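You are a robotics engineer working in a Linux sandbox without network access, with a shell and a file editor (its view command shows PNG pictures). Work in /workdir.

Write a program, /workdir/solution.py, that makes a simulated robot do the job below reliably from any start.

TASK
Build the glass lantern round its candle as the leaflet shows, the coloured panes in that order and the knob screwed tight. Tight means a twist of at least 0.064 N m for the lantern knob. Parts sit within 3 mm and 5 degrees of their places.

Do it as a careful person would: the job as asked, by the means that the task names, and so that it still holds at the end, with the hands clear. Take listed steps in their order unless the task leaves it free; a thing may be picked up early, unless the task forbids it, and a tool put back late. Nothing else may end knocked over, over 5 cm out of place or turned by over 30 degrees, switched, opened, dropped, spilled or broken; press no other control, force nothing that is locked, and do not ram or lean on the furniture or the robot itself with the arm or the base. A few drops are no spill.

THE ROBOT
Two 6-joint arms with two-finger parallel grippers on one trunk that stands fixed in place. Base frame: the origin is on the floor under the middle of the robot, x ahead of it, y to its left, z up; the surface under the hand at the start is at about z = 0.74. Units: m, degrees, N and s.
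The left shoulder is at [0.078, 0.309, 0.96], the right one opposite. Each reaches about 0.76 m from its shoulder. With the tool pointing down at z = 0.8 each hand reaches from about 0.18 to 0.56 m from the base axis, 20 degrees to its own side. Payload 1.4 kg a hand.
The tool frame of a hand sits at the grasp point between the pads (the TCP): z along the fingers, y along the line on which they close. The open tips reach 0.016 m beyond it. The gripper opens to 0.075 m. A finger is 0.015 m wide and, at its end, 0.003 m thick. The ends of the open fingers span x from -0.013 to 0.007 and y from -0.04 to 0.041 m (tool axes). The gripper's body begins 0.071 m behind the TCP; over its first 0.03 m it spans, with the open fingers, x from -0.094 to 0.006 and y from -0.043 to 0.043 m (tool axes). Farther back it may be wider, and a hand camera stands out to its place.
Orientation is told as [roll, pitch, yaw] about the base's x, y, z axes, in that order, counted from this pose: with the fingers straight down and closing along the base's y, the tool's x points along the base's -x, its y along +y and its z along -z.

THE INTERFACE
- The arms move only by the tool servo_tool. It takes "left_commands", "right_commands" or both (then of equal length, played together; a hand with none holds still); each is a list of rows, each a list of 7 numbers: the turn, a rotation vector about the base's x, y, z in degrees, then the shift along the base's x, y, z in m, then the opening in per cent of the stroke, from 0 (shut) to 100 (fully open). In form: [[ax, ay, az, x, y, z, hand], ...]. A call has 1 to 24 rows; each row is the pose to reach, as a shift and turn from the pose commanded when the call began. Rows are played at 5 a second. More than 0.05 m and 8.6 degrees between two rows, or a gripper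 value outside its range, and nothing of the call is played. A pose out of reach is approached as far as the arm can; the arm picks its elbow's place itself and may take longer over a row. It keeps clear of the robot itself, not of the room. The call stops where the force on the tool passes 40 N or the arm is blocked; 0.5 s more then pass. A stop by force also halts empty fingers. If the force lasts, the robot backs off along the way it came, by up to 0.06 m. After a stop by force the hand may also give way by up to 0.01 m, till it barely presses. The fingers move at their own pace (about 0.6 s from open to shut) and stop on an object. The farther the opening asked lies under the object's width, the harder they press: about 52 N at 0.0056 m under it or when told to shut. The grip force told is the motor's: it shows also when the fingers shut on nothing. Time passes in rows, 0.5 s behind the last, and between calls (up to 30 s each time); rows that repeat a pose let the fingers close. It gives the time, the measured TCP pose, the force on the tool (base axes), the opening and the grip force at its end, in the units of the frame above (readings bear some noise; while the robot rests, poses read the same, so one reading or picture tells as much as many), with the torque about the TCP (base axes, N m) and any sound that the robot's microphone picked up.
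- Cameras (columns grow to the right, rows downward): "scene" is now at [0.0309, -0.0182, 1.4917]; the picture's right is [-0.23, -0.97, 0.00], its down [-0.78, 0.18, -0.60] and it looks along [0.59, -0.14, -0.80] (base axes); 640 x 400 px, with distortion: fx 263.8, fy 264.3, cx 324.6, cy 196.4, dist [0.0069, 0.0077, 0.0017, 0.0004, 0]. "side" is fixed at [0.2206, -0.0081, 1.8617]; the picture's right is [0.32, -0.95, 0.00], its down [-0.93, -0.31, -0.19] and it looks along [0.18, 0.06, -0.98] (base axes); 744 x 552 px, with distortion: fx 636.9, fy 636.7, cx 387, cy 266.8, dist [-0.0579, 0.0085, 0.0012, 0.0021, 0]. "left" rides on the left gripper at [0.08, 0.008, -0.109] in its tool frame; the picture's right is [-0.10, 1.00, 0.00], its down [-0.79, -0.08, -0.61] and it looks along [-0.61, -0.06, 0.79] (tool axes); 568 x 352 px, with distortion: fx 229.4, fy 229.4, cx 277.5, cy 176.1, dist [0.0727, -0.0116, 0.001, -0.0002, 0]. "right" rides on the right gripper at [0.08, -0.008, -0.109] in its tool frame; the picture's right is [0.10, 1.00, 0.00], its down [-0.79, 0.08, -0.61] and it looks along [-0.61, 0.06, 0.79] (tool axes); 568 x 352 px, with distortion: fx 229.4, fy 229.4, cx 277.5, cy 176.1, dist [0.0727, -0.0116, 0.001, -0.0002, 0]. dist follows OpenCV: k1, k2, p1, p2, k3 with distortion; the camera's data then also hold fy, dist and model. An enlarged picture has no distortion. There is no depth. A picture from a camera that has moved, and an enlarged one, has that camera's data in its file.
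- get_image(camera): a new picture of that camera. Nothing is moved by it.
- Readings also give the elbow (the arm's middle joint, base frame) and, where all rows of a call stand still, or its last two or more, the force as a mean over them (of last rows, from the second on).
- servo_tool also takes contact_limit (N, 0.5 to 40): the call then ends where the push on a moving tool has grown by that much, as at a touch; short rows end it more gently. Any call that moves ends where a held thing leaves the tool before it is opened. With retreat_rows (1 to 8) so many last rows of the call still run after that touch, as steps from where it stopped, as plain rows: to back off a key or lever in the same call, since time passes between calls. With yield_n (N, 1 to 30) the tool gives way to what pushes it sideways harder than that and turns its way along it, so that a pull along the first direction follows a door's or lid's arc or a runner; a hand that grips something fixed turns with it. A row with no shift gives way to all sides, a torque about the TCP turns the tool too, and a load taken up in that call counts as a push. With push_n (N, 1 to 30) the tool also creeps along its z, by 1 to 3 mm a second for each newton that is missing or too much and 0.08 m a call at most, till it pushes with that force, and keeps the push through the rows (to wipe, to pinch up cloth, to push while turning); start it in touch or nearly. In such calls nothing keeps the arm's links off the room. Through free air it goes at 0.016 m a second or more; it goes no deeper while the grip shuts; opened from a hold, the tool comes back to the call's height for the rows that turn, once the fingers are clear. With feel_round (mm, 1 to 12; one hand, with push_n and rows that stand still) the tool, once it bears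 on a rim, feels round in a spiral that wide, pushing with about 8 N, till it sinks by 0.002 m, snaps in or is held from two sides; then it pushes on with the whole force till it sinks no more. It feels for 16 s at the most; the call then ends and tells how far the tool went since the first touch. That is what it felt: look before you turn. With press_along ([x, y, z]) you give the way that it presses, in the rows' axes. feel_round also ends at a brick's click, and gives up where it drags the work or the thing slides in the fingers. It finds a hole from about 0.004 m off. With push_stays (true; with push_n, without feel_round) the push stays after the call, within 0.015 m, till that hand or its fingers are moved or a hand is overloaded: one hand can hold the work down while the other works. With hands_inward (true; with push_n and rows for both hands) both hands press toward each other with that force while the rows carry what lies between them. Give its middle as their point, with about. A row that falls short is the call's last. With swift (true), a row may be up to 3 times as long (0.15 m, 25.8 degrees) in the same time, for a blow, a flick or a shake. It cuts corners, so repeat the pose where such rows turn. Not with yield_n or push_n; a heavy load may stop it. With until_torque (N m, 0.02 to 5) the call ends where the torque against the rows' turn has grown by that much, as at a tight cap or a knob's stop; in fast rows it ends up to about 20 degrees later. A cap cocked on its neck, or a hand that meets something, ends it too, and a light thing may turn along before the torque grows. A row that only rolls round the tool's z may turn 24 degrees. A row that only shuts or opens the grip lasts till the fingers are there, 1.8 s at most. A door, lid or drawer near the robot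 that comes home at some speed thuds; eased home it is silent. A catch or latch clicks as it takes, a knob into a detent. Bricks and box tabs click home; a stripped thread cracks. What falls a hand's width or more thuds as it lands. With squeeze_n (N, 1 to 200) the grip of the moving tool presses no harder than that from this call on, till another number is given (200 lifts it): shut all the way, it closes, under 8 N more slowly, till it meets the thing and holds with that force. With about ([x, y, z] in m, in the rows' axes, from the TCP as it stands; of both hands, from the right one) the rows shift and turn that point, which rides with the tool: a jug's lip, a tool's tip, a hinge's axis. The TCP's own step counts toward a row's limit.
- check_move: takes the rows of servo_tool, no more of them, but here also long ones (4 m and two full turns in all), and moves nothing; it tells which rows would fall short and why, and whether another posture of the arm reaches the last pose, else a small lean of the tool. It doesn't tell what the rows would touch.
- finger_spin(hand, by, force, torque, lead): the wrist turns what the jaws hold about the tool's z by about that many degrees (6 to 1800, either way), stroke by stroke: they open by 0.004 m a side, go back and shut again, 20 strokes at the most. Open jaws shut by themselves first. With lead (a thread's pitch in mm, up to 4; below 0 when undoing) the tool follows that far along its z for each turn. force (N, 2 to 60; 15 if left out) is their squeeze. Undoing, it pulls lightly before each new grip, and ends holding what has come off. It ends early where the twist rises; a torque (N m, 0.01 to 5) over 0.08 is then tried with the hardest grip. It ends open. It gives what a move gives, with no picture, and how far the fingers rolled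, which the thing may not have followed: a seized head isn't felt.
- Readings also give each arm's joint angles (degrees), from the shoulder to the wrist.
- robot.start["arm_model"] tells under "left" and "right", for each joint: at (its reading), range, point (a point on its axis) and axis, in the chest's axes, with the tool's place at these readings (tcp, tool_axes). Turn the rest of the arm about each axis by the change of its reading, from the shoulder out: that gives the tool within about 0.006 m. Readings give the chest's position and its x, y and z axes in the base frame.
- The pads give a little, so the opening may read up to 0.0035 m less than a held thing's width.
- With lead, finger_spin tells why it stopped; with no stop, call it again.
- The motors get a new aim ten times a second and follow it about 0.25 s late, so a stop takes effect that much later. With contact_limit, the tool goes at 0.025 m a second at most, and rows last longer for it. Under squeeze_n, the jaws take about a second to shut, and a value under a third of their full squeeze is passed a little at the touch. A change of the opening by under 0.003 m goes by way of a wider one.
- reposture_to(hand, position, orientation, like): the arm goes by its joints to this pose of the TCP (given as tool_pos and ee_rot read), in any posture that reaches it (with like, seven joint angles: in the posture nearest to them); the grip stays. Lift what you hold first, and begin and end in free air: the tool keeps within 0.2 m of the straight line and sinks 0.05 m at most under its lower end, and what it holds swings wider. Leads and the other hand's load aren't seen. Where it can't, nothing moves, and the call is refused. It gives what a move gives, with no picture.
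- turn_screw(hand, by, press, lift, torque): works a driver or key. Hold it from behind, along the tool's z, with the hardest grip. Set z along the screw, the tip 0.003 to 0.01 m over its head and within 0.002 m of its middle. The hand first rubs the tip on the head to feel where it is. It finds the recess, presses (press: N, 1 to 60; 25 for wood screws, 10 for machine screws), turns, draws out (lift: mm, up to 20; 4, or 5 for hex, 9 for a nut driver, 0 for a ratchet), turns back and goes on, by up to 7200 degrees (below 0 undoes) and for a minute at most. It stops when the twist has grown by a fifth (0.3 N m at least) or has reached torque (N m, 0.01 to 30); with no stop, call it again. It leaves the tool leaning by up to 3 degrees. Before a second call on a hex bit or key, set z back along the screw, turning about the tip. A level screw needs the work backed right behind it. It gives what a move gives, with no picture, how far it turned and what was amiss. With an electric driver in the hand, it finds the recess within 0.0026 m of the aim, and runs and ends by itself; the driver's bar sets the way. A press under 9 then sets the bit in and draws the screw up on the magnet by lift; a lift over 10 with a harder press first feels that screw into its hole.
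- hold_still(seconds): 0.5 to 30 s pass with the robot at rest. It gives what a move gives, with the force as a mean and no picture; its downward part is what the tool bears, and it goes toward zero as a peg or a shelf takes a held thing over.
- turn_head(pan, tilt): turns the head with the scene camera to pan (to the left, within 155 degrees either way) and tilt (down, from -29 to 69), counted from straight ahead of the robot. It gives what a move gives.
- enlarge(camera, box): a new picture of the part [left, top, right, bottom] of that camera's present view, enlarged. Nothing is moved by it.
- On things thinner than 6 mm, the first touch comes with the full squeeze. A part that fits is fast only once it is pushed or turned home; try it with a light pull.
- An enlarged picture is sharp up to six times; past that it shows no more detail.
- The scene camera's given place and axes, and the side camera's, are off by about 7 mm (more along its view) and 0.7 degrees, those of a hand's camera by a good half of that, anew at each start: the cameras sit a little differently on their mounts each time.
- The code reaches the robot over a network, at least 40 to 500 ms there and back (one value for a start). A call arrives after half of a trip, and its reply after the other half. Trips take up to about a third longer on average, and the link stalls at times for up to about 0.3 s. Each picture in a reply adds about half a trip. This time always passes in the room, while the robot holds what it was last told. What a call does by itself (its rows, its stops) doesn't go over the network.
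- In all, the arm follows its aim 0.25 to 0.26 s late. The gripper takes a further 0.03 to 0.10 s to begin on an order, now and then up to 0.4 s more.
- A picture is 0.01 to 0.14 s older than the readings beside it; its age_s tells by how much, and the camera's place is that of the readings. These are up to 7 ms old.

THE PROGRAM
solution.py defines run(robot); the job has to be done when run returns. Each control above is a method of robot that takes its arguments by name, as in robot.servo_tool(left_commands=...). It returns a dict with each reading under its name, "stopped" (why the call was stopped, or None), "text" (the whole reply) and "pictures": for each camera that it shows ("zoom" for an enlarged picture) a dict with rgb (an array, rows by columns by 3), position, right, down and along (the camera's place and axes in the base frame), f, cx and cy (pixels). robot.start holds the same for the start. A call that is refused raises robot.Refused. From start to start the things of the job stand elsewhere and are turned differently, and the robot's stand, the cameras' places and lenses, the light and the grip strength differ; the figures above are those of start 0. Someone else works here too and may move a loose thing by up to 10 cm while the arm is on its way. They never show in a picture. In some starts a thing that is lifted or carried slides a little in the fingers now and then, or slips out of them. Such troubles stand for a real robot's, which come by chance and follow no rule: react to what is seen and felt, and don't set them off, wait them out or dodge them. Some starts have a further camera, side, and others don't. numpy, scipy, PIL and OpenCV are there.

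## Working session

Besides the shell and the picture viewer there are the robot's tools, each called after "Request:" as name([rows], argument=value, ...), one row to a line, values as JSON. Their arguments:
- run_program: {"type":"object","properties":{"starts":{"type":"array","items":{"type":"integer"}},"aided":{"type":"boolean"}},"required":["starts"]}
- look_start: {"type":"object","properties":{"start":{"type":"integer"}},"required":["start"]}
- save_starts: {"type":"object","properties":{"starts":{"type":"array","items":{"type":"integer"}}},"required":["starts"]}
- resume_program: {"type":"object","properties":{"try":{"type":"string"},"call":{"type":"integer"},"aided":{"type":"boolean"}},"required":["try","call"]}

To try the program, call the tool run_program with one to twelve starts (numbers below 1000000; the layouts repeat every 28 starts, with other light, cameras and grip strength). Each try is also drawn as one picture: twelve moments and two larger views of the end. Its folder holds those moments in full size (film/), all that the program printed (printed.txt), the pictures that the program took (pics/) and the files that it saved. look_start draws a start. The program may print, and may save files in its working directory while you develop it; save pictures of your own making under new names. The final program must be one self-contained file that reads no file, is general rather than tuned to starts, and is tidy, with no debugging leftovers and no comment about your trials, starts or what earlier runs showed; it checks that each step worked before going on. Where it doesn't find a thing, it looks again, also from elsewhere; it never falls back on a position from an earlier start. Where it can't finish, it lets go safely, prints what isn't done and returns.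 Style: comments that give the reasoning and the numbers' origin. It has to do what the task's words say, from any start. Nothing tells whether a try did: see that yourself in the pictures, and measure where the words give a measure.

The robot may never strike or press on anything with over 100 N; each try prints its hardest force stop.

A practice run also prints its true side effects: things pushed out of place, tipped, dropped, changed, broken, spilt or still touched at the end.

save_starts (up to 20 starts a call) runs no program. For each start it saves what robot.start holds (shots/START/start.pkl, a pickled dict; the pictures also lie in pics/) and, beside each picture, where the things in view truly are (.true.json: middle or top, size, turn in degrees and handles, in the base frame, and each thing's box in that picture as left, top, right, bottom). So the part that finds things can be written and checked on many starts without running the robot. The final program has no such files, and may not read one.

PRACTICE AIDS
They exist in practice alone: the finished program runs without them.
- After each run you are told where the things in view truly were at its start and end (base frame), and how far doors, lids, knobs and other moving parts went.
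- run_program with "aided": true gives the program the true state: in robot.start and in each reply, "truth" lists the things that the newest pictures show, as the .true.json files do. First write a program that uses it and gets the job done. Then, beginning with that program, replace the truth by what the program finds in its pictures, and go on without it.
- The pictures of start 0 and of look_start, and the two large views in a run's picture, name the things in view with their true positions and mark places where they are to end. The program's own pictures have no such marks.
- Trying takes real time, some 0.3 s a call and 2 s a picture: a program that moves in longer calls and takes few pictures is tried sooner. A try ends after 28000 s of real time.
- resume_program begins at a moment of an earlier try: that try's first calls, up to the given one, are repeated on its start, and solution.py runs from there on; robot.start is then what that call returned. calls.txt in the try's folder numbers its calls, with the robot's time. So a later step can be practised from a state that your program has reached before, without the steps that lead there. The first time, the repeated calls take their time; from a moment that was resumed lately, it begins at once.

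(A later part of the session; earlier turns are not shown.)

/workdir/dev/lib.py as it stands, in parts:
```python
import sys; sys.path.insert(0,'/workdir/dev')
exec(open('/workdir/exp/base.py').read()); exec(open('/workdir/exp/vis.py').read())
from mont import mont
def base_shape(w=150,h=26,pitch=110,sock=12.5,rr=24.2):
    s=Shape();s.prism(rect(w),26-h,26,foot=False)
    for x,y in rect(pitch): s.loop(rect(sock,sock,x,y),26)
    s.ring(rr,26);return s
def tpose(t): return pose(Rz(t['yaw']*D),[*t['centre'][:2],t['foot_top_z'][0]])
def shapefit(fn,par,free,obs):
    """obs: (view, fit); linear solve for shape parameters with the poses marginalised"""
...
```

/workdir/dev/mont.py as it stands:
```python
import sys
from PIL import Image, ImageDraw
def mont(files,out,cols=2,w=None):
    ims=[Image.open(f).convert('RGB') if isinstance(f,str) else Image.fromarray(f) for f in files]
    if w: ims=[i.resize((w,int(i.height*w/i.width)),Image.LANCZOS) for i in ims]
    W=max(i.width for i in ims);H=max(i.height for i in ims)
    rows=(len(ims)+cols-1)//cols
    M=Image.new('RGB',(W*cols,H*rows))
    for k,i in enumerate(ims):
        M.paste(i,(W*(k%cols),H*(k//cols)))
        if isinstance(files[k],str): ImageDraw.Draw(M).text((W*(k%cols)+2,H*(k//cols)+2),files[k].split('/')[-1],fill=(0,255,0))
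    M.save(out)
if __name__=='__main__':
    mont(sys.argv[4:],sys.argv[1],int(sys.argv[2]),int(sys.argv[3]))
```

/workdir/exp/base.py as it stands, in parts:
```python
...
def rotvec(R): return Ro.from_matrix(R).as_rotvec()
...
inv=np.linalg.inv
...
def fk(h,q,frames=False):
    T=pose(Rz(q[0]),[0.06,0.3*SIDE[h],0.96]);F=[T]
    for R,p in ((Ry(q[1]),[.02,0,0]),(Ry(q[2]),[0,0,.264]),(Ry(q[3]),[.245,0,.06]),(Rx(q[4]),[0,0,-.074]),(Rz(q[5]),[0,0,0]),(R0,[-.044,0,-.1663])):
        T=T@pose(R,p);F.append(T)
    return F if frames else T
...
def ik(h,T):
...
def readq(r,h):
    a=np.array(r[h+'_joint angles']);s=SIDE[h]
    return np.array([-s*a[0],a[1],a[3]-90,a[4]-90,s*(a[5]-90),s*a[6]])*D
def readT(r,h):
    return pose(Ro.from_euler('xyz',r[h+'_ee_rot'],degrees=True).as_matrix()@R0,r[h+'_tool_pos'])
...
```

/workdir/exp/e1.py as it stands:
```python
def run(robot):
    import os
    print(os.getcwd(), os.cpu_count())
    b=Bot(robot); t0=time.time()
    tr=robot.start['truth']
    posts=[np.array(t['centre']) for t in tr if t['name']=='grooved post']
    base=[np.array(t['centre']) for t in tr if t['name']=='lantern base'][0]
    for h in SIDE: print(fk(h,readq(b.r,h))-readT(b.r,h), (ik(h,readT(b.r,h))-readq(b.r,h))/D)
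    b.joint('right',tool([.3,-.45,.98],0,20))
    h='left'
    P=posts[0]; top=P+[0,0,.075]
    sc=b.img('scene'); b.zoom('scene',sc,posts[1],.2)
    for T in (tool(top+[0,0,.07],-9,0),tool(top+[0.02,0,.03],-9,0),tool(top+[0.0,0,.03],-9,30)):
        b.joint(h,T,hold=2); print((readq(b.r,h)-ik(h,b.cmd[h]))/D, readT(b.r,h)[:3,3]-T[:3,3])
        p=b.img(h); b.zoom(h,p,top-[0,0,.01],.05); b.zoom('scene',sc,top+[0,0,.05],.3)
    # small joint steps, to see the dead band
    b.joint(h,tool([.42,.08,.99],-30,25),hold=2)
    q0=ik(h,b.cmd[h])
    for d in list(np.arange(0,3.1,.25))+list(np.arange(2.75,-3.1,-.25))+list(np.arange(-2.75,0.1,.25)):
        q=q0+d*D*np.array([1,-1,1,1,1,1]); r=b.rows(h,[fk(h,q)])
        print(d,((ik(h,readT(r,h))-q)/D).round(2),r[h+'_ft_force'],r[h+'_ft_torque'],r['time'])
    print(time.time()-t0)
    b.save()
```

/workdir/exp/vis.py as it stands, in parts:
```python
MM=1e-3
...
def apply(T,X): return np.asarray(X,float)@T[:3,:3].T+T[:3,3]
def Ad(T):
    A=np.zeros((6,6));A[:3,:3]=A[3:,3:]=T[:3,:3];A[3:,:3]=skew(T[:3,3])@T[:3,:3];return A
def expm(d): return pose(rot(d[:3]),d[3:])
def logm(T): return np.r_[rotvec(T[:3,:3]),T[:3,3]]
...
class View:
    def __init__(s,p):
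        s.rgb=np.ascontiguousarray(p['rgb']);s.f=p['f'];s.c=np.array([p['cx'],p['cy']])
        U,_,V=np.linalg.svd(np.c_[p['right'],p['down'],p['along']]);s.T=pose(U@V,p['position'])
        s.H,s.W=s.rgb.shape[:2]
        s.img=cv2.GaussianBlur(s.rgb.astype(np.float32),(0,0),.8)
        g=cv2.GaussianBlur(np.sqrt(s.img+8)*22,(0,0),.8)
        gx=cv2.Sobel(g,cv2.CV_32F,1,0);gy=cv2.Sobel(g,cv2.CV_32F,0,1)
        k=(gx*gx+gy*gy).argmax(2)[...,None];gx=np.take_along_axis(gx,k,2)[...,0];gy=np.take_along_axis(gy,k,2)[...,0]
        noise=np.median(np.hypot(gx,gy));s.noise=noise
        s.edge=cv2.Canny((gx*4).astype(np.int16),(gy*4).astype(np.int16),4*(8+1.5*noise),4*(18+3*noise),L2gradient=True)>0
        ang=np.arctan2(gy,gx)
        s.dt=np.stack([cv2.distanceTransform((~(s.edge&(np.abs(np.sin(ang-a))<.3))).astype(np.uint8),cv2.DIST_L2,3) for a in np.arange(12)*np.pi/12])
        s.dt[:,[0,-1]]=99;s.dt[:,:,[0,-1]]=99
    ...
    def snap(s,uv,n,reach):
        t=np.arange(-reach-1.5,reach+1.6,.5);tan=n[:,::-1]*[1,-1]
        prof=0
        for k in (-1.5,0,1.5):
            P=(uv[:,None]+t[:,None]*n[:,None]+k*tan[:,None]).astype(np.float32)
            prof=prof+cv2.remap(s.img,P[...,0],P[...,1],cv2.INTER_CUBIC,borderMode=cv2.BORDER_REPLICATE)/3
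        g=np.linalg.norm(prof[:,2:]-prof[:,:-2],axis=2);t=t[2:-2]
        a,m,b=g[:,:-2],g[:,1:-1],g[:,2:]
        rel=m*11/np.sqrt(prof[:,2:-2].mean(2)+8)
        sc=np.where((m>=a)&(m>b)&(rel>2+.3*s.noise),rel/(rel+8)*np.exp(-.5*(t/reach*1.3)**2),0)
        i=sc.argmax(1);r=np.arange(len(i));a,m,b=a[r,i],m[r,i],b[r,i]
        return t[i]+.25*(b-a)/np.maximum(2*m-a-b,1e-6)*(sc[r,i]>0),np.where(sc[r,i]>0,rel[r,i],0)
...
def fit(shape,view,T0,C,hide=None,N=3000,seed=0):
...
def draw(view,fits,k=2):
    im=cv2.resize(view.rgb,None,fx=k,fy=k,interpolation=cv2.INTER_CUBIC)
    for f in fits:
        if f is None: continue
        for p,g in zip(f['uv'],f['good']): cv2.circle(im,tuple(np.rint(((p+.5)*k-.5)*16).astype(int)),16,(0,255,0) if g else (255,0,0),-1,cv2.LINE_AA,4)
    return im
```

View /workdir/view/a.png

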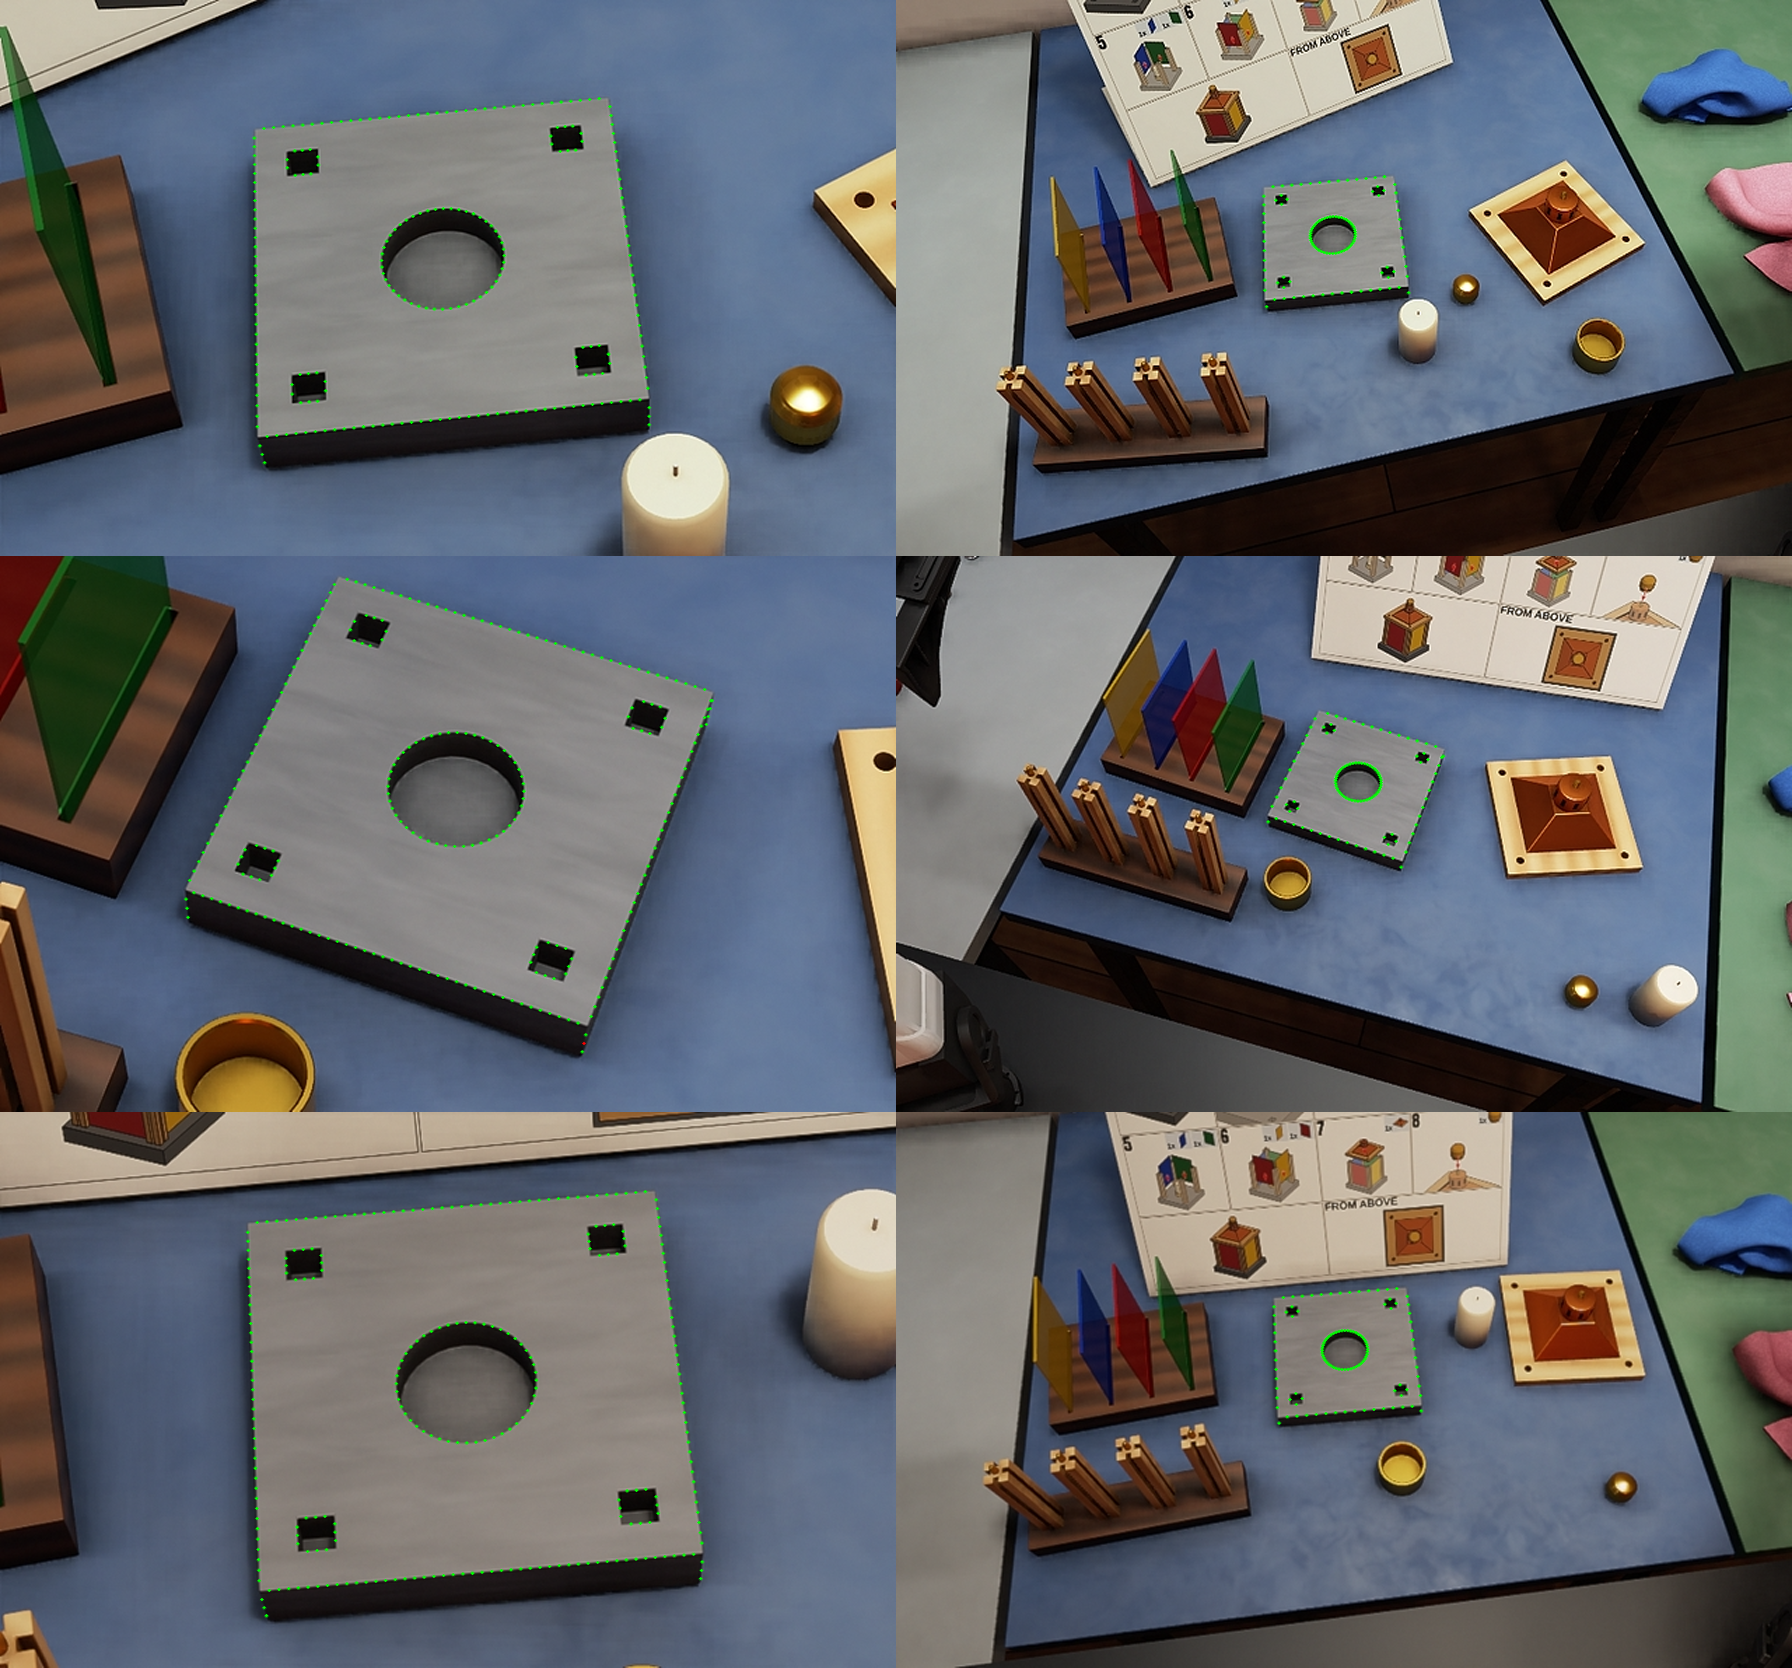

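```bash
cd /workdir; cat > dev/id2.py <<'E'
from lib import *
import json
par=dict(w=150,h=26,pitch=110.27,sock=12.95,rr=24.72)
obs=[];ims=[];out={}
for st in (0,4,17):
    log=pickle.load(open(f'runs/006_start{st}/log.pkl','rb'))
    tb=[t for c in ('scene','side') for t in json.load(open(f'shots/{st}/pics/000_{c}.true.json'))['things'] if t['name']=='lantern base'][0]
    B=tpose(tb)
    for e in log:
        if e['kind']=='zoom' and e['cam']!='scene':
            h=e['cam'];v=View(e['pictures']['zoom']);T0=inv(v.T)@B;A=Ad(inv(T0));C=A@np.diag([(2.5*D)**2]*3+[.008**2]*3)@A.T
            fs=[fit(base_shape(**par),v,T0,C,N=6000,seed=s) for s in range(2)];fs=[f for f in fs if f]
            if not fs: continue
            f=max(fs,key=lambda f:f['good'].sum())
            Tc=B@inv(f['T']);M=inv(readT(e,h))@v.T
            if st==0: print(st,h[0],e['tag'],'%.0f %.2f %.2f'%(v.f,f['q'],f['rms']),(logm(inv(v.T)@Tc)/([D]*3+[MM]*3)).round(2),(M[:3,3]*1e3).round(1),(rotvec(M[:3,:3])/D).round(2))
            if f['q']>.45 and f['rms']<.35:
                obs.append((v,f));out.setdefault((st,h),[]).append(dict(q=readq(e,h),Tr=readT(e,h),cam=v.T,T=f['T'],H=f['H'],B=B,tag=e['tag'],cmd=e['cmd'][h]))
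            if st==0: ims.append(draw(v,[f],.7))
print({k:len(v) for k,v in out.items()})
par=shapefit(base_shape,par,['pitch','sock','rr'],obs)
pickle.dump(out,open('dev/id2.pkl','wb'))
mont(ims[:20],'view/a.png',4)
E
python3 dev/id2.py
```

```text
0 l pose 513 1.00 0.17 [-0.77  2.05  0.25 -1.05  8.17  0.04] [  80.8    8.4 -109.3] [-28.5  -31.43  91.79]
0 l pose 472 1.00 0.31 [-1.28 -0.58  2.24 -0.24  1.63  1.5 ] [  80.     8.6 -110.1] [-28.42 -31.37  91.71]
0 l pose 466 0.98 0.30 [-1.41  1.29  1.36  3.49  9.01 -2.12] [  80.5    8.7 -109.7] [-28.46 -31.37  91.71]
0 l pose 501 0.98 0.32 [-0.08  1.64  2.1   4.93 11.1  -2.18] [  80.6    8.3 -109.6] [-28.45 -31.39  91.71]
0 l play 508 0.97 0.31 [-0.07  1.64  2.16  4.6  11.69 -2.13] [  81.1    9.2 -109.3] [-28.51 -31.35  91.74]
0 l play 496 0.99 0.32 [-0.47  1.56  2.28  4.75 11.54 -0.13] [  80.5    8.3 -109.8] [-28.45 -31.46  91.77]
0 l play 507 0.98 0.31 [-0.07  1.71  2.12  4.82 11.48 -2.28] [  81.1    8.4 -109.6] [-28.56 -31.32  91.75]
0 l pose 524 1.00 0.27 [-1.58  1.4   0.13 -4.29  6.02  2.63] [  80.7    8.4 -109.4] [-28.48 -31.43  91.64]
0 l pose 545 0.98 0.29 [-1.57  0.89  1.52 -1.6   5.25  0.87] [  80.5    8.9 -109.8] [-28.39 -31.47  91.75]
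0 l pose 546 0.99 0.29 [-1.41  1.39  0.99 -0.26  6.81 -0.9 ] [  80.7    8.7 -109.5] [-28.49 -31.47  91.72]
0 l pose 542 1.00 0.28 [-1.88  0.49 -0.6  -3.46  1.45 -1.46] [  80.3    9.1 -109.6] [-28.42 -31.49  91.66]
0 l pose 517 1.00 0.22 [ 0.23  2.27  0.44  3.69 10.87 -2.96] [  80.8    7.7 -109.5] [-28.48 -31.35  91.77]
0 l pose 502 0.99 0.29 [-1.3   1.67  0.99  2.24 10.54 -2.31] [  81.     8.6 -109.3] [-28.46 -31.46  91.74]
0 l play 508 1.00 0.30 [-1.11  1.86  0.82  2.74  8.65 -3.5 ] [  79.8    8.1 -109.5] [-28.53 -31.53  91.76]
0 l play 496 1.00 0.29 [-1.36  1.65  0.99  2.15 10.49 -2.29] [  80.8    8.7 -109. ] [-28.47 -31.51  91.7 ]
0 l play 510 1.00 0.29 [-1.09  1.87  0.82  2.81  8.78 -3.58] [  80.9    8.7 -109. ] [-28.51 -31.46  91.73]
0 l pose 478 1.00 0.25 [  0.41  -2.47  -0.74   5.83   1.46 -10.4 ] [  78.6    7.2 -109.9] [-28.32 -31.17  91.79]
0 l pose 500 1.00 0.30 [-1.95  0.83  0.24 -1.36  3.11 -1.72] [  79.8    8.8 -109.9] [-28.36 -31.43  91.75]
0 l pose 534 0.99 0.26 [ 0.99  2.07  1.52  5.48 11.35 -4.19] [  80.9    6.9 -109.6] [-28.45 -31.46  91.69]
0 l pose 496 1.00 0.22 [ 0.43  2.09  1.6   6.01 12.02 -2.95] [  81.2    8.3 -109.8] [-28.5  -31.45  91.76]
0 l pose 464 1.00 0.26 [-1.25 -1.37 -1.16  0.48 -2.37 -6.16] [  79.4    8.3 -109.3] [-28.42 -31.38  91.82]
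0 l pose 505 0.98 0.26 [-1.59 -0.57 -0.63 -1.9  -0.59 -2.81] [  79.4    8.5 -109.7] [-28.42 -31.37  91.75]
0 r pose 513 0.99 0.26 [ 0.88 -0.4   0.56  2.62  0.47  0.58] [  79.8   -8.7 -109.2] [-30.52 -27.64  81.15]
0 r pose 462 1.00 0.19 [-0.13 -0.92 -0.63 -0.22  1.25  5.76] [  79.9   -7.2 -109.2] [-30.54 -27.77  81.04]
0 r pose 490 1.00 0.20 [ 0.77 -0.62 -0.5  -0.71 -0.2   2.58] [  79.4   -7.9 -109.1] [-30.44 -27.73  81.15]
0 r pose 528 0.99 0.18 [ 0.01 -1.22 -0.52  2.82 -1.95  1.87] [  79.8   -7.1 -109.4] [-30.52 -27.85  81.1 ]
0 r play 533 1.00 0.19 [ 0.03 -1.22 -0.5   2.69 -2.03  1.73] [  79.6   -7.1 -109.2] [-30.55 -27.74  81.06]
0 r play 516 1.00 0.19 [-0.1  -1.35 -0.19  1.27 -0.07  3.32] [  79.6   -7.5 -109.3] [-30.45 -27.78  81.1 ]
0 r play 536 1.00 0.19 [ 0.03 -1.18 -0.49  2.28 -2.09  1.81] [  79.4   -7.2 -109.3] [-30.5  -27.77  81.1 ]
0 r pose 394 1.00 0.17 [ 0.68 -1.34  0.    1.15  1.14  2.16] [  79.1   -7.9 -109.4] [-30.54 -27.83  81.12]
0 r pose 507 0.99 0.24 [ 0.87 -0.72 -0.26  0.02  0.05  1.63] [  79.8   -8.2 -109.2] [-30.48 -27.63  81.14]
0 r pose 441 1.00 0.11 [-0.18 -1.33 -0.46  2.15 -1.55  3.74] [  79.8   -7.1 -109.2] [-30.57 -27.78  81.12]
0 r pose 494 1.00 0.16 [-0.38 -1.11 -0.51  1.09 -0.07  4.21] [  79.4   -7.1 -109.3] [-30.6  -27.82  81.1 ]
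0 r pose 476 0.98 0.26 [-0.17 -0.73 -1.15 -1.26 -1.78  5.51] [  79.6   -7.2 -108.7] [-30.5  -27.77  81.1 ]
0 r pose 489 1.00 0.14 [ 0.76  0.14 -0.23  2.18  0.41  2.15] [  79.7   -8.3 -109.1] [-30.52 -27.66  81.11]
0 r play 492 1.00 0.15 [ 0.73  0.2  -0.26  2.46  0.73  2.14] [  79.9   -8.8 -109.3] [-30.42 -27.73  81.19]
0 r play 479 0.98 0.15 [ 1.01  0.01 -0.02  0.39 -1.    2.3 ] [  79.8   -8.2 -109.2] [-30.51 -27.71  81.15]
0 r play 492 1.00 0.14 [ 0.72  0.17 -0.24  2.02  0.74  2.1 ] [  79.7   -8.5 -108.9] [-30.57 -27.66  81.08]
0 r pose 461 0.99 0.18 [-0.08 -0.94 -0.79  0.45 -1.65  2.88] [  79.4   -7.3 -109. ] [-30.54 -27.84  81.07]
0 r pose 497 1.00 0.19 [-0.29 -1.04 -0.56  0.16  0.25  4.83] [  79.8   -7.3 -109.1] [-30.52 -27.76  81.07]
0 r pose 456 1.00 0.21 [ 1.1  -0.18 -0.16 -0.42  0.11  1.94] [  80.    -8.6 -108.9] [-30.5  -27.71  81.1 ]
0 r pose 499 1.00 0.20 [ 0.86 -0.24 -0.01  2.52 -0.38  1.62] [  79.6   -8.  -109.2] [-30.44 -27.72  81.11]
0 r pose 461 1.00 0.23 [-0.01 -1.01 -0.8  -0.37 -0.6   5.3 ] [  79.5   -7.7 -109.1] [-30.51 -27.71  81.06]
0 r pose 507 1.00 0.23 [ 0.93 -0.51 -0.11  2.34  0.09  1.08] [  79.5   -8.1 -109.2] [-30.48 -27.74  81.16]
{(0, 'left'): 22, (0, 'right'): 22, (4, 'left'): 22, (4, 'right'): 21, (17, 'left'): 22, (17, 'right'): 22}
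{'pitch': '110.23+-0.01', 'sock': '12.79+-0.01', 'rr': '24.63+-0.01'}
```

View /workdir/view/a.png

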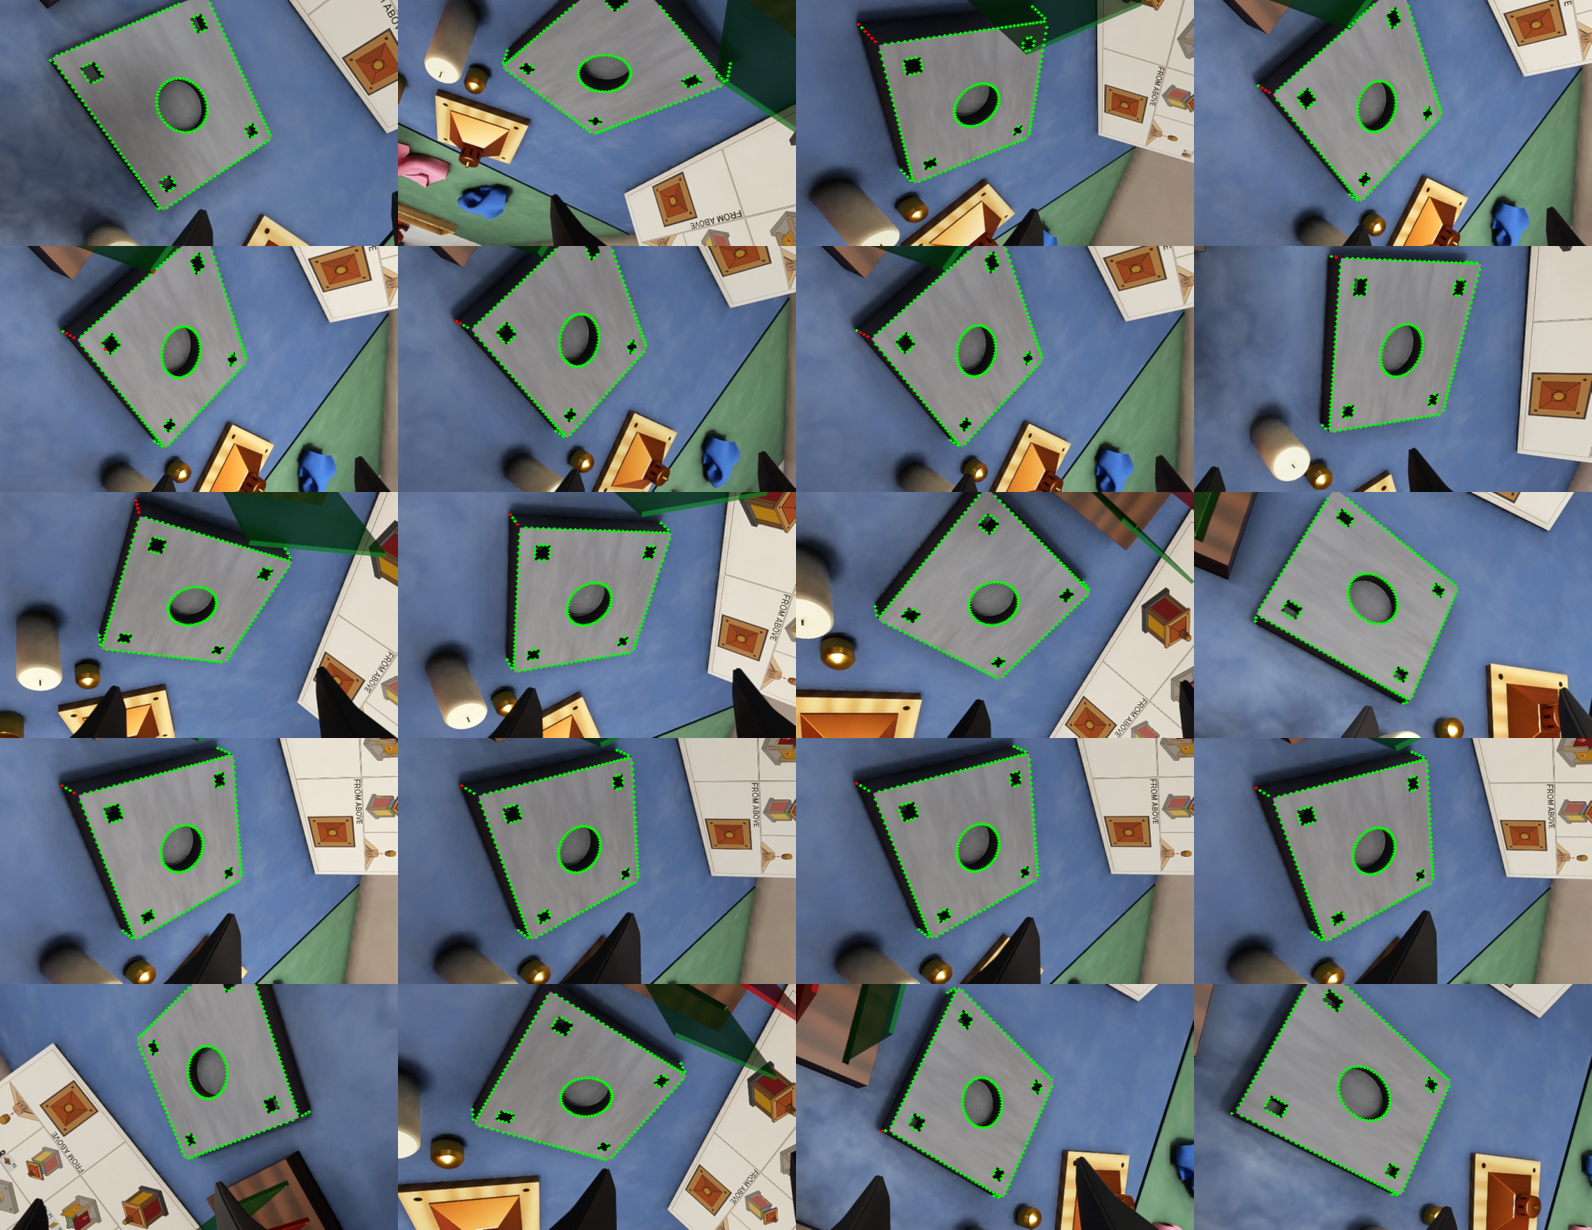

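```bash
cd /workdir; python3 - <<'E'
import re
s=open('exp/vis.py').read()
s=s.replace("MM=1e-3","MM=1e-3\nimport os\nGAM=float(os.environ.get('GAM',1.8))")
s=s.replace("""        s.img=cv2.GaussianBlur(s.rgb.astype(np.float32),(0,0),.8)
        g=cv2.GaussianBlur(np.sqrt(s.img+8)*22,(0,0),.8)""","""        s.img=cv2.GaussianBlur((s.rgb.astype(np.float32)+8)**GAM,(0,0),.8)
        g=cv2.GaussianBlur(np.sqrt(s.rgb.astype(np.float32)+8)*22,(0,0),1.1)""")
s=s.replace("rel=m*11/np.sqrt(prof[:,2:-2].mean(2)+8)","soft=22*np.abs(prof)**(.5/GAM);rel=np.linalg.norm(soft[:,3:-1]-soft[:,1:-3],axis=2)")
open('exp/vis.py','w').write(s)
s=open('dev/id2.py').read()
s=s.replace("if st==0: print","if 0: print").replace("print({k:len(v) for k,v in out.items()})","print({k:round(np.mean([x['rms'] for x in v]),3) for k,v in out.items()})").replace("tag=e['tag'],","tag=e['tag'],rms=f['rms'],")
s=s.replace("pitch=110.27,sock=12.95,rr=24.72","pitch=110.3,sock=13,rr=24.75")
open('dev/id2.py','w').write(s)
E
for g in 1 1.4 2.2 1.8; do GAM=$g python3 dev/id2.py; done
cat > dev/id3.py <<'E'
from lib import *
from scipy.optimize import least_squares
data=pickle.load(open('dev/id2.pkl','rb'))
def grav(h,q):
    F=fk(h,q,True);ax=[F[0][:3,2],F[1][:3,1],F[2][:3,1],F[3][:3,1],F[4][:3,0],F[5][:3,2]]
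    ms=[(1,1.47,[0,0,.13]),(2,.98,[.12,0,.055]),(3,.47,[0,0,-.055]),(4,.4,[0,0,0]),(5,.7,[0.0,0,-.07])]
    t=np.zeros(6)
    for k,m,c in ms:
        p=apply(F[k],c)
        for j in range(k+1): t[j]+=np.cross(p-F[j][:3,3],[0,0,-9.81*m])@ax[j]
    return t
for (st,h),L in data.items():
    Ms=[inv(d['Tr'])@d['cam'] for d in L];M=Ms[0]@expm(np.mean([logm(inv(Ms[0])@m) for m in Ms],0))
    print('==',st,h,(M[:3,3]*1e3).round(1))
    print(' tool-fk',np.std([d['Tr'][:3,3]-fk(h,d['q'])[:3,3] for d in L],0)*1e3,np.mean([d['Tr'][:3,3]-fk(h,d['q'])[:3,3] for d in L],0)*1e3,'cam-fk',np.std([d['cam'][:3,3]-(fk(h,d['q'])@M)[:3,3] for d in L],0)*1e3,'cam-tool',np.std([d['cam'][:3,3]-(d['Tr']@M)[:3,3] for d in L],0)*1e3,np.mean([d['cam'][:3,3]-(d['Tr']@M)[:3,3] for d in L],0)*1e3)
    for src in ('q','tool','cam'):
      Q=[d['q'] if src=='q' else ik(h,d['Tr']) if src=='tool' else ik(h,d['cam']@inv(M)) for d in L]
      G=[grav(h,q) for q in Q];S=[np.tanh((ik(h,d['cmd'])-d['q'])/(.1*D)) for d in L]
      for mode in ((0,1,2,3) if src=='cam' else (3,)):
        def err(x):
            E=[]
            for d,q,g,s in zip(L,Q,G,S):
                qq=q+x[:6]*D+(mode>0)*x[18:24]*g*D+(mode>1)*x[24:30]*s*D+(mode>2)*x[30:36]*np.tanh(g/.05)*D
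                T=fk(h,qq);C=T@M@expm(x[6:12]*([D]*3+[MM]*3));B=d['B']@expm(x[12:18]*([D]*3+[MM]*3))
                E.append(logm(inv(d['T'])@inv(C)@B)/([D]*3+[MM]*3))
            return np.array(E)
        pr=np.r_[[2]*6,[.5]*3,[4]*3,.05,.05,.5,1,1,1,[1]*18]
        r=least_squares(lambda x:np.r_[(err(x)/([.06]*3+[.3]*3)).ravel(),x/pr],np.zeros(36),loss='soft_l1',max_nfev=8)
        print(' ',src,mode,err(r.x).std(0).round(2))
    print(r.x.reshape(6,6).round(2))
E
python3 dev/id3.py
```

```text
{(0, 'left'): np.float64(0.294), (0, 'right'): np.float64(0.205), (4, 'left'): np.float64(0.176), (4, 'right'): np.float64(0.268), (17, 'left'): np.float64(0.134), (17, 'right'): np.float64(0.162)}
{'pitch': '110.24+-0.01', 'sock': '12.81+-0.01', 'rr': '24.64+-0.01'}
{(0, 'left'): np.float64(0.208), (0, 'right'): np.float64(0.158), (4, 'left'): np.float64(0.151), (4, 'right'): np.float64(0.193), (17, 'left'): np.float64(0.123), (17, 'right'): np.float64(0.131)}
{'pitch': '110.27+-0.01', 'sock': '12.90+-0.01', 'rr': '24.68+-0.01'}
{(0, 'left'): np.float64(0.121), (0, 'right'): np.float64(0.131), (4, 'left'): np.float64(0.166), (4, 'right'): np.float64(0.14), (17, 'left'): np.float64(0.129), (17, 'right'): np.float64(0.131)}
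{'pitch': '110.32+-0.01', 'sock': '13.08+-0.01', 'rr': '24.77+-0.01'}
{(0, 'left'): np.float64(0.15), (0, 'right'): np.float64(0.132), (4, 'left'): np.float64(0.152), (4, 'right'): np.float64(0.148), (17, 'left'): np.float64(0.123), (17, 'right'): np.float64(0.121)}
{'pitch': '110.30+-0.01', 'sock': '12.99+-0.01', 'rr': '24.73+-0.01'}
== 0 left [  80.4    8.4 -109.6]
 tool-fk [0.1948 0.227  0.2384] [-0.0747  0.0239 -0.1248] cam-fk [0.3306 0.4224 0.4479] cam-tool [0.4334 0.4044 0.379 ] [0.3929 0.3539 0.0969]
  q 3 [0.2  0.2  0.2  1.91 2.3  2.38]
  tool 3 [0.21 0.19 0.19 2.13 2.21 2.78]
  cam 0 [0.09 0.14 0.19 1.54 1.26 1.99]
  cam 1 [0.31 0.19 0.25 2.52 2.56 3.06]
  cam 2 [0.3  0.19 0.22 2.47 2.46 3.27]
  cam 3 [0.28 0.17 0.22 2.21 2.4  3.24]
[[-0.28 -0.06 -0.02 -0.06 -0.16  0.03]
 [-0.04  0.07  0.02 -0.    0.02 -0.  ]
 [-0.17  0.01 -0.05 -0.02  0.03  0.01]
 [ 0.   -0.05 -0.17 -0.07  0.03  0.  ]
 [-0.05  0.   -0.03  0.05 -0.06 -0.03]
 [-0.   -0.06 -0.02 -0.06  0.11  0.  ]]
== 0 right [  79.6   -7.8 -109.2]
 tool-fk [0.1884 0.2533 0.2508] [ 0.0473 -0.1066  0.0536] cam-fk [0.2312 0.5303 0.3364] cam-tool [0.1815 0.3738 0.1673] [ 0.3925 -0.0738  0.1958]
  q 3 [0.09 0.11 0.08 0.63 0.66 0.58]
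  tool 3 [0.1  0.1  0.1  0.57 0.66 0.49]
  cam 0 [0.06 0.12 0.16 1.49 1.12 0.42]
  cam 1 [0.05 0.13 0.16 1.44 1.07 0.36]
  cam 2 [0.09 0.12 0.09 0.46 0.63 0.42]
  cam 3 [0.09 0.11 0.08 0.49 0.62 0.41]
[[-0.08  0.04  0.01  0.09 -0.2  -0.06]
 [-0.17 -0.12 -0.13  0.04  0.04  0.03]
 [ 0.11  0.24  0.08  0.01 -0.02 -0.02]
 [-0.    0.02  0.04  0.03  0.01 -0.  ]
 [-0.19 -0.04 -0.01  0.01 -0.02 -0.02]
 [-0.    0.04  0.01  0.09  0.01  0.  ]]
== 4 left [  80.3    8.  -110. ]
 tool-fk [0.1732 0.2263 0.246 ] [ 0.0238  0.0331 -0.0225] cam-fk [0.2755 0.3047 0.2961] cam-tool [0.2917 0.3193 0.2691] [-0.0139  0.55   -0.0495]
  q 3 [0.54 0.81 0.62 2.28 2.48 2.68]
  tool 3 [0.57 0.77 0.63 2.47 2.88 2.31]
  cam 0 [0.3  0.5  0.37 5.18 1.6  1.66]
  cam 1 [0.73 0.65 0.45 7.13 3.19 1.91]
  cam 2 [0.5  0.41 0.48 4.56 2.93 1.68]
  cam 3 [0.66 0.74 0.65 3.06 3.82 1.75]
[[ 0.22  0.03  0.07  0.78  1.37 -1.57]
 [ 0.56 -0.4   1.48  0.07 -0.02 -0.08]
 [ 1.03 -0.92  1.21  0.14 -0.14 -0.15]
 [-0.    0.06  0.19  0.15 -0.23 -0.  ]
 [-0.33  0.05  0.08 -0.21  0.13  0.21]
 [ 0.    0.03  0.07  0.77 -0.88  0.  ]]
== 4 right [  79.8   -7.8 -109. ]
 tool-fk [0.2098 0.1956 0.28  ] [ 0.0063 -0.0084 -0.0463] cam-fk [0.2444 0.2763 0.356 ] cam-tool [0.233  0.2753 0.2511] [0.2218 0.3069 0.2328]
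  q 3 [0.25 0.24 0.2  1.34 1.57 1.07]
  tool 3 [0.27 0.32 0.22 1.5  2.03 1.16]
  cam 0 [0.1  0.12 0.15 1.31 1.07 0.49]
  cam 1 [0.21 0.28 0.24 2.39 2.3  1.15]
  cam 2 [0.19 0.28 0.2  1.78 1.92 1.22]
  cam 3 [0.3  0.28 0.2  2.68 3.33 1.69]
[[-0.41  0.06 -0.03 -0.14 -0.75 -0.08]
 [-0.17 -0.3  -0.11 -0.01  0.03  0.03]
 [-0.29  0.32  0.31  0.01 -0.02  0.01]
 [-0.    0.04 -0.08 -0.05  0.03  0.  ]
 [-0.1   0.04  0.03 -0.09 -0.08  0.  ]
 [-0.    0.06 -0.03 -0.14  0.2   0.  ]]
== 17 left [  79.9    8.6 -109.4]
 tool-fk [0.1906 0.2153 0.2873] [ 0.0361 -0.0031  0.0211] cam-fk [0.3943 0.476  0.2674] cam-tool [0.4079 0.4906 0.3369] [0.5432 0.0187 0.2907]
  q 3 [0.31 0.26 0.22 2.29 3.09 2.6 ]
  tool 3 [0.35 0.26 0.24 2.07 2.91 2.85]
  cam 0 [0.18 0.14 0.17 1.62 1.51 1.44]
  cam 1 [0.29 0.25 0.23 2.52 2.92 2.57]
  cam 2 [0.25 0.31 0.14 2.6  3.   1.4 ]
  cam 3 [0.14 0.25 0.17 2.78 3.17 1.36]
[[ 0.47  0.03  0.04  0.35  0.97 -0.61]
 [ 0.2   0.05  0.53  0.1   0.03 -0.03]
 [ 0.28 -0.52  0.56  0.08 -0.08 -0.06]
 [ 0.   -0.03  0.23  0.25 -0.02  0.  ]
 [-0.21  0.02  0.02  0.01 -0.03  0.05]
 [ 0.    0.03  0.04  0.35 -0.14  0.  ]]
== 17 right [  80.4   -8.2 -109.3]
 tool-fk [0.2063 0.196  0.2716] [-0.0277 -0.0008  0.0285] cam-fk [0.3188 0.2752 0.3612] cam-tool [0.3027 0.2662 0.3374] [ 0.2682 -0.258   0.0619]
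  q 3 [0.85 0.77 0.29 2.77 3.25 2.11]
  tool 3 [0.81 0.76 0.24 2.3  2.94 2.27]
  cam 0 [0.21 0.4  0.23 1.84 2.11 0.86]
  cam 1 [0.47 0.74 0.31 3.28 2.37 1.66]
  cam 2 [0.72 0.92 0.23 3.37 2.57 1.79]
  cam 3 [0.78 0.95 0.25 3.44 3.05 1.69]
[[ 0.09  0.04  0.03  0.13 -0.02  0.64]
 [ 0.16  0.26 -0.5  -0.04 -0.02 -0.02]
 [ 0.18  0.25 -0.39 -0.01 -0.04 -0.03]
 [ 0.   -0.06  0.25  0.11 -0.03  0.  ]
 [-0.26 -0.11 -0.07 -0.07  0.08  0.02]
 [ 0.    0.04  0.03  0.13 -0.13  0.  ]]
```

```bash
cd /workdir; sed -i "s/'GAM',1.8/'GAM',2.0/" exp/vis.py; python3 dev/id2.py; python3 - <<'E'
s=open('dev/id3.py').read()
s=s.replace("""        r=least_squares(lambda x:np.r_[(err(x)/([.06]*3+[.3]*3)).ravel(),x/pr],np.zeros(36),loss='soft_l1',max_nfev=8)
        print(' ',src,mode,err(r.x).std(0).round(2))
    print(r.x.reshape(6,6).round(2))""","""        fn=lambda x:np.r_[(err(x)/([.06]*3+[.3]*3)).ravel(),x/pr];x=np.zeros(36)
        for it in range(2):
            r0=fn(x);J=np.array([(fn(x+e*.01)-r0)/.01 for e in np.eye(36)]).T;x=x-np.linalg.lstsq(J,r0,rcond=None)[0]
        print(' ',src,mode,err(x).std(0).round(2))
    print(*x.reshape(6,6).round(2).tolist())""").replace("    print(' tool-fk'","    if 0: print(' tool-fk'")
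open('dev/id3.py','w').write(s)
E
python3 dev/id3.py
```

```text
{(0, 'left'): np.float64(0.132), (0, 'right'): np.float64(0.129), (4, 'left'): np.float64(0.159), (4, 'right'): np.float64(0.14), (17, 'left'): np.float64(0.126), (17, 'right'): np.float64(0.124)}
{'pitch': '110.31+-0.01', 'sock': '13.04+-0.01', 'rr': '24.75+-0.01'}
== 0 left [  80.4    8.4 -109.6]
  q 3 [0.06 0.06 0.08 0.56 0.43 0.34]
  tool 3 [0.05 0.07 0.09 0.48 0.37 0.28]
  cam 0 [0.08 0.1  0.16 1.16 0.67 0.41]
  cam 1 [0.06 0.08 0.16 1.16 0.71 0.3 ]
  cam 2 [0.04 0.05 0.07 0.34 0.34 0.23]
  cam 3 [0.04 0.05 0.06 0.27 0.34 0.21]
[-0.39, -0.68, 0.3, -2.02, -0.6, -0.34] [0.37, 0.21, 0.04, 3.5, 2.58, -0.65] [-0.19, -0.19, -0.45, 3.76, 6.94, 0.45] [0.0, 0.06, -0.03, 0.22, 0.48, -0.0] [-0.17, -0.03, -0.02, -0.0, -0.05, -0.03] [0.0, -0.17, 0.08, -0.5, 0.09, 0.0]
== 0 right [  79.6   -7.8 -109.2]
  q 3 [0.05 0.07 0.06 0.4  0.43 0.48]
  tool 3 [0.05 0.06 0.06 0.28 0.38 0.36]
  cam 0 [0.07 0.11 0.16 1.18 0.81 0.4 ]
  cam 1 [0.06 0.06 0.16 1.09 0.72 0.35]
  cam 2 [0.04 0.06 0.04 0.21 0.2  0.27]
  cam 3 [0.04 0.06 0.04 0.2  0.19 0.27]
[-0.12, -0.33, -0.68, 0.77, -0.24, -0.2] [-0.07, -0.18, -0.17, 1.09, -0.41, 2.9] [-0.14, 0.07, -0.08, 1.05, -1.65, -0.04] [-0.0, 0.04, 0.15, 0.07, 0.29, -0.0] [-0.17, -0.03, 0.0, 0.0, -0.04, -0.02] [-0.0, -0.08, -0.17, 0.19, 0.07, 0.0]
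== 4 left [  80.3    8.  -110. ]
  q 3 [0.09 0.06 0.08 0.52 0.42 0.43]
  tool 3 [0.09 0.07 0.09 0.43 0.4  0.44]
  cam 0 [0.07 0.07 0.15 1.03 0.6  0.54]
  cam 1 [0.08 0.05 0.15 1.03 0.49 0.55]
  cam 2 [0.08 0.05 0.1  0.51 0.33 0.44]
  cam 3 [0.09 0.05 0.1  0.52 0.34 0.43]
[0.37, 1.1, -0.8, 4.05, 1.1, -3.23] [-0.26, -0.02, 0.23, 0.2, -5.62, 1.3] [0.01, 0.02, 0.61, -4.52, -14.42, 0.08] [-0.0, -0.05, -0.03, 0.31, -0.29, 0.0] [-0.15, -0.02, 0.02, -0.01, -0.05, -0.01] [-0.0, 0.27, -0.2, 0.97, -0.06, 0.0]
== 4 right [  79.8   -7.8 -109. ]
  q 3 [0.09 0.1  0.07 0.52 0.41 0.65]
  tool 3 [0.09 0.09 0.07 0.46 0.31 0.57]
  cam 0 [0.1  0.1  0.15 0.94 1.13 0.52]
  cam 1 [0.08 0.08 0.15 0.96 1.07 0.52]
  cam 2 [0.08 0.07 0.07 0.41 0.29 0.5 ]
  cam 3 [0.08 0.08 0.06 0.35 0.2  0.51]
[0.54, -0.33, 0.58, -1.12, -1.96, -0.63] [-0.07, 0.05, 0.04, 1.01, 3.09, 2.06] [-0.44, 0.29, 0.57, -0.24, 0.51, -2.44] [0.0, 0.04, 0.04, 0.19, -0.67, 0.0] [-0.16, -0.03, -0.02, -0.01, -0.03, -0.05] [-0.0, -0.08, 0.15, -0.28, 0.16, 0.0]
== 17 left [  79.9    8.6 -109.4]
  q 3 [0.07 0.11 0.09 0.7  0.37 0.52]
  tool 3 [0.07 0.11 0.07 0.65 0.4  0.36]
  cam 0 [0.09 0.08 0.16 0.98 0.85 0.4 ]
  cam 1 [0.06 0.1  0.16 0.97 0.71 0.45]
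  cam 2 [0.05 0.08 0.06 0.44 0.36 0.33]
  cam 3 [0.04 0.08 0.05 0.42 0.34 0.32]
[0.38, -0.07, -0.66, 2.46, 1.47, -0.93] [0.06, 0.17, 0.25, -0.9, 3.81, 2.62] [-0.22, -0.26, 0.82, -4.76, -7.05, 0.99] [-0.0, 0.02, 0.16, 0.09, -0.32, -0.0] [-0.15, -0.04, -0.01, -0.03, -0.06, -0.04] [0.0, -0.02, -0.16, 0.59, 0.1, 0.0]
== 17 right [  80.4   -8.2 -109.3]
  q 3 [0.06 0.12 0.09 0.34 0.42 0.47]
  tool 3 [0.05 0.11 0.09 0.37 0.38 0.45]
  cam 0 [0.06 0.12 0.17 1.29 1.01 0.41]
  cam 1 [0.07 0.11 0.17 1.21 0.92 0.32]
  cam 2 [0.05 0.11 0.08 0.4  0.37 0.26]
  cam 3 [0.05 0.11 0.08 0.33 0.31 0.29]
[-0.88, -0.41, -0.51, 2.5, 0.85, 4.31] [0.22, 0.28, 0.01, -3.0, 0.54, 0.5] [-0.42, 0.22, -0.48, 4.85, -6.93, 0.48] [0.0, 0.05, 0.19, 0.06, -0.24, 0.0] [-0.19, -0.04, -0.0, -0.02, -0.01, -0.01] [0.0, -0.1, -0.13, -0.82, 0.09, 0.0]
```

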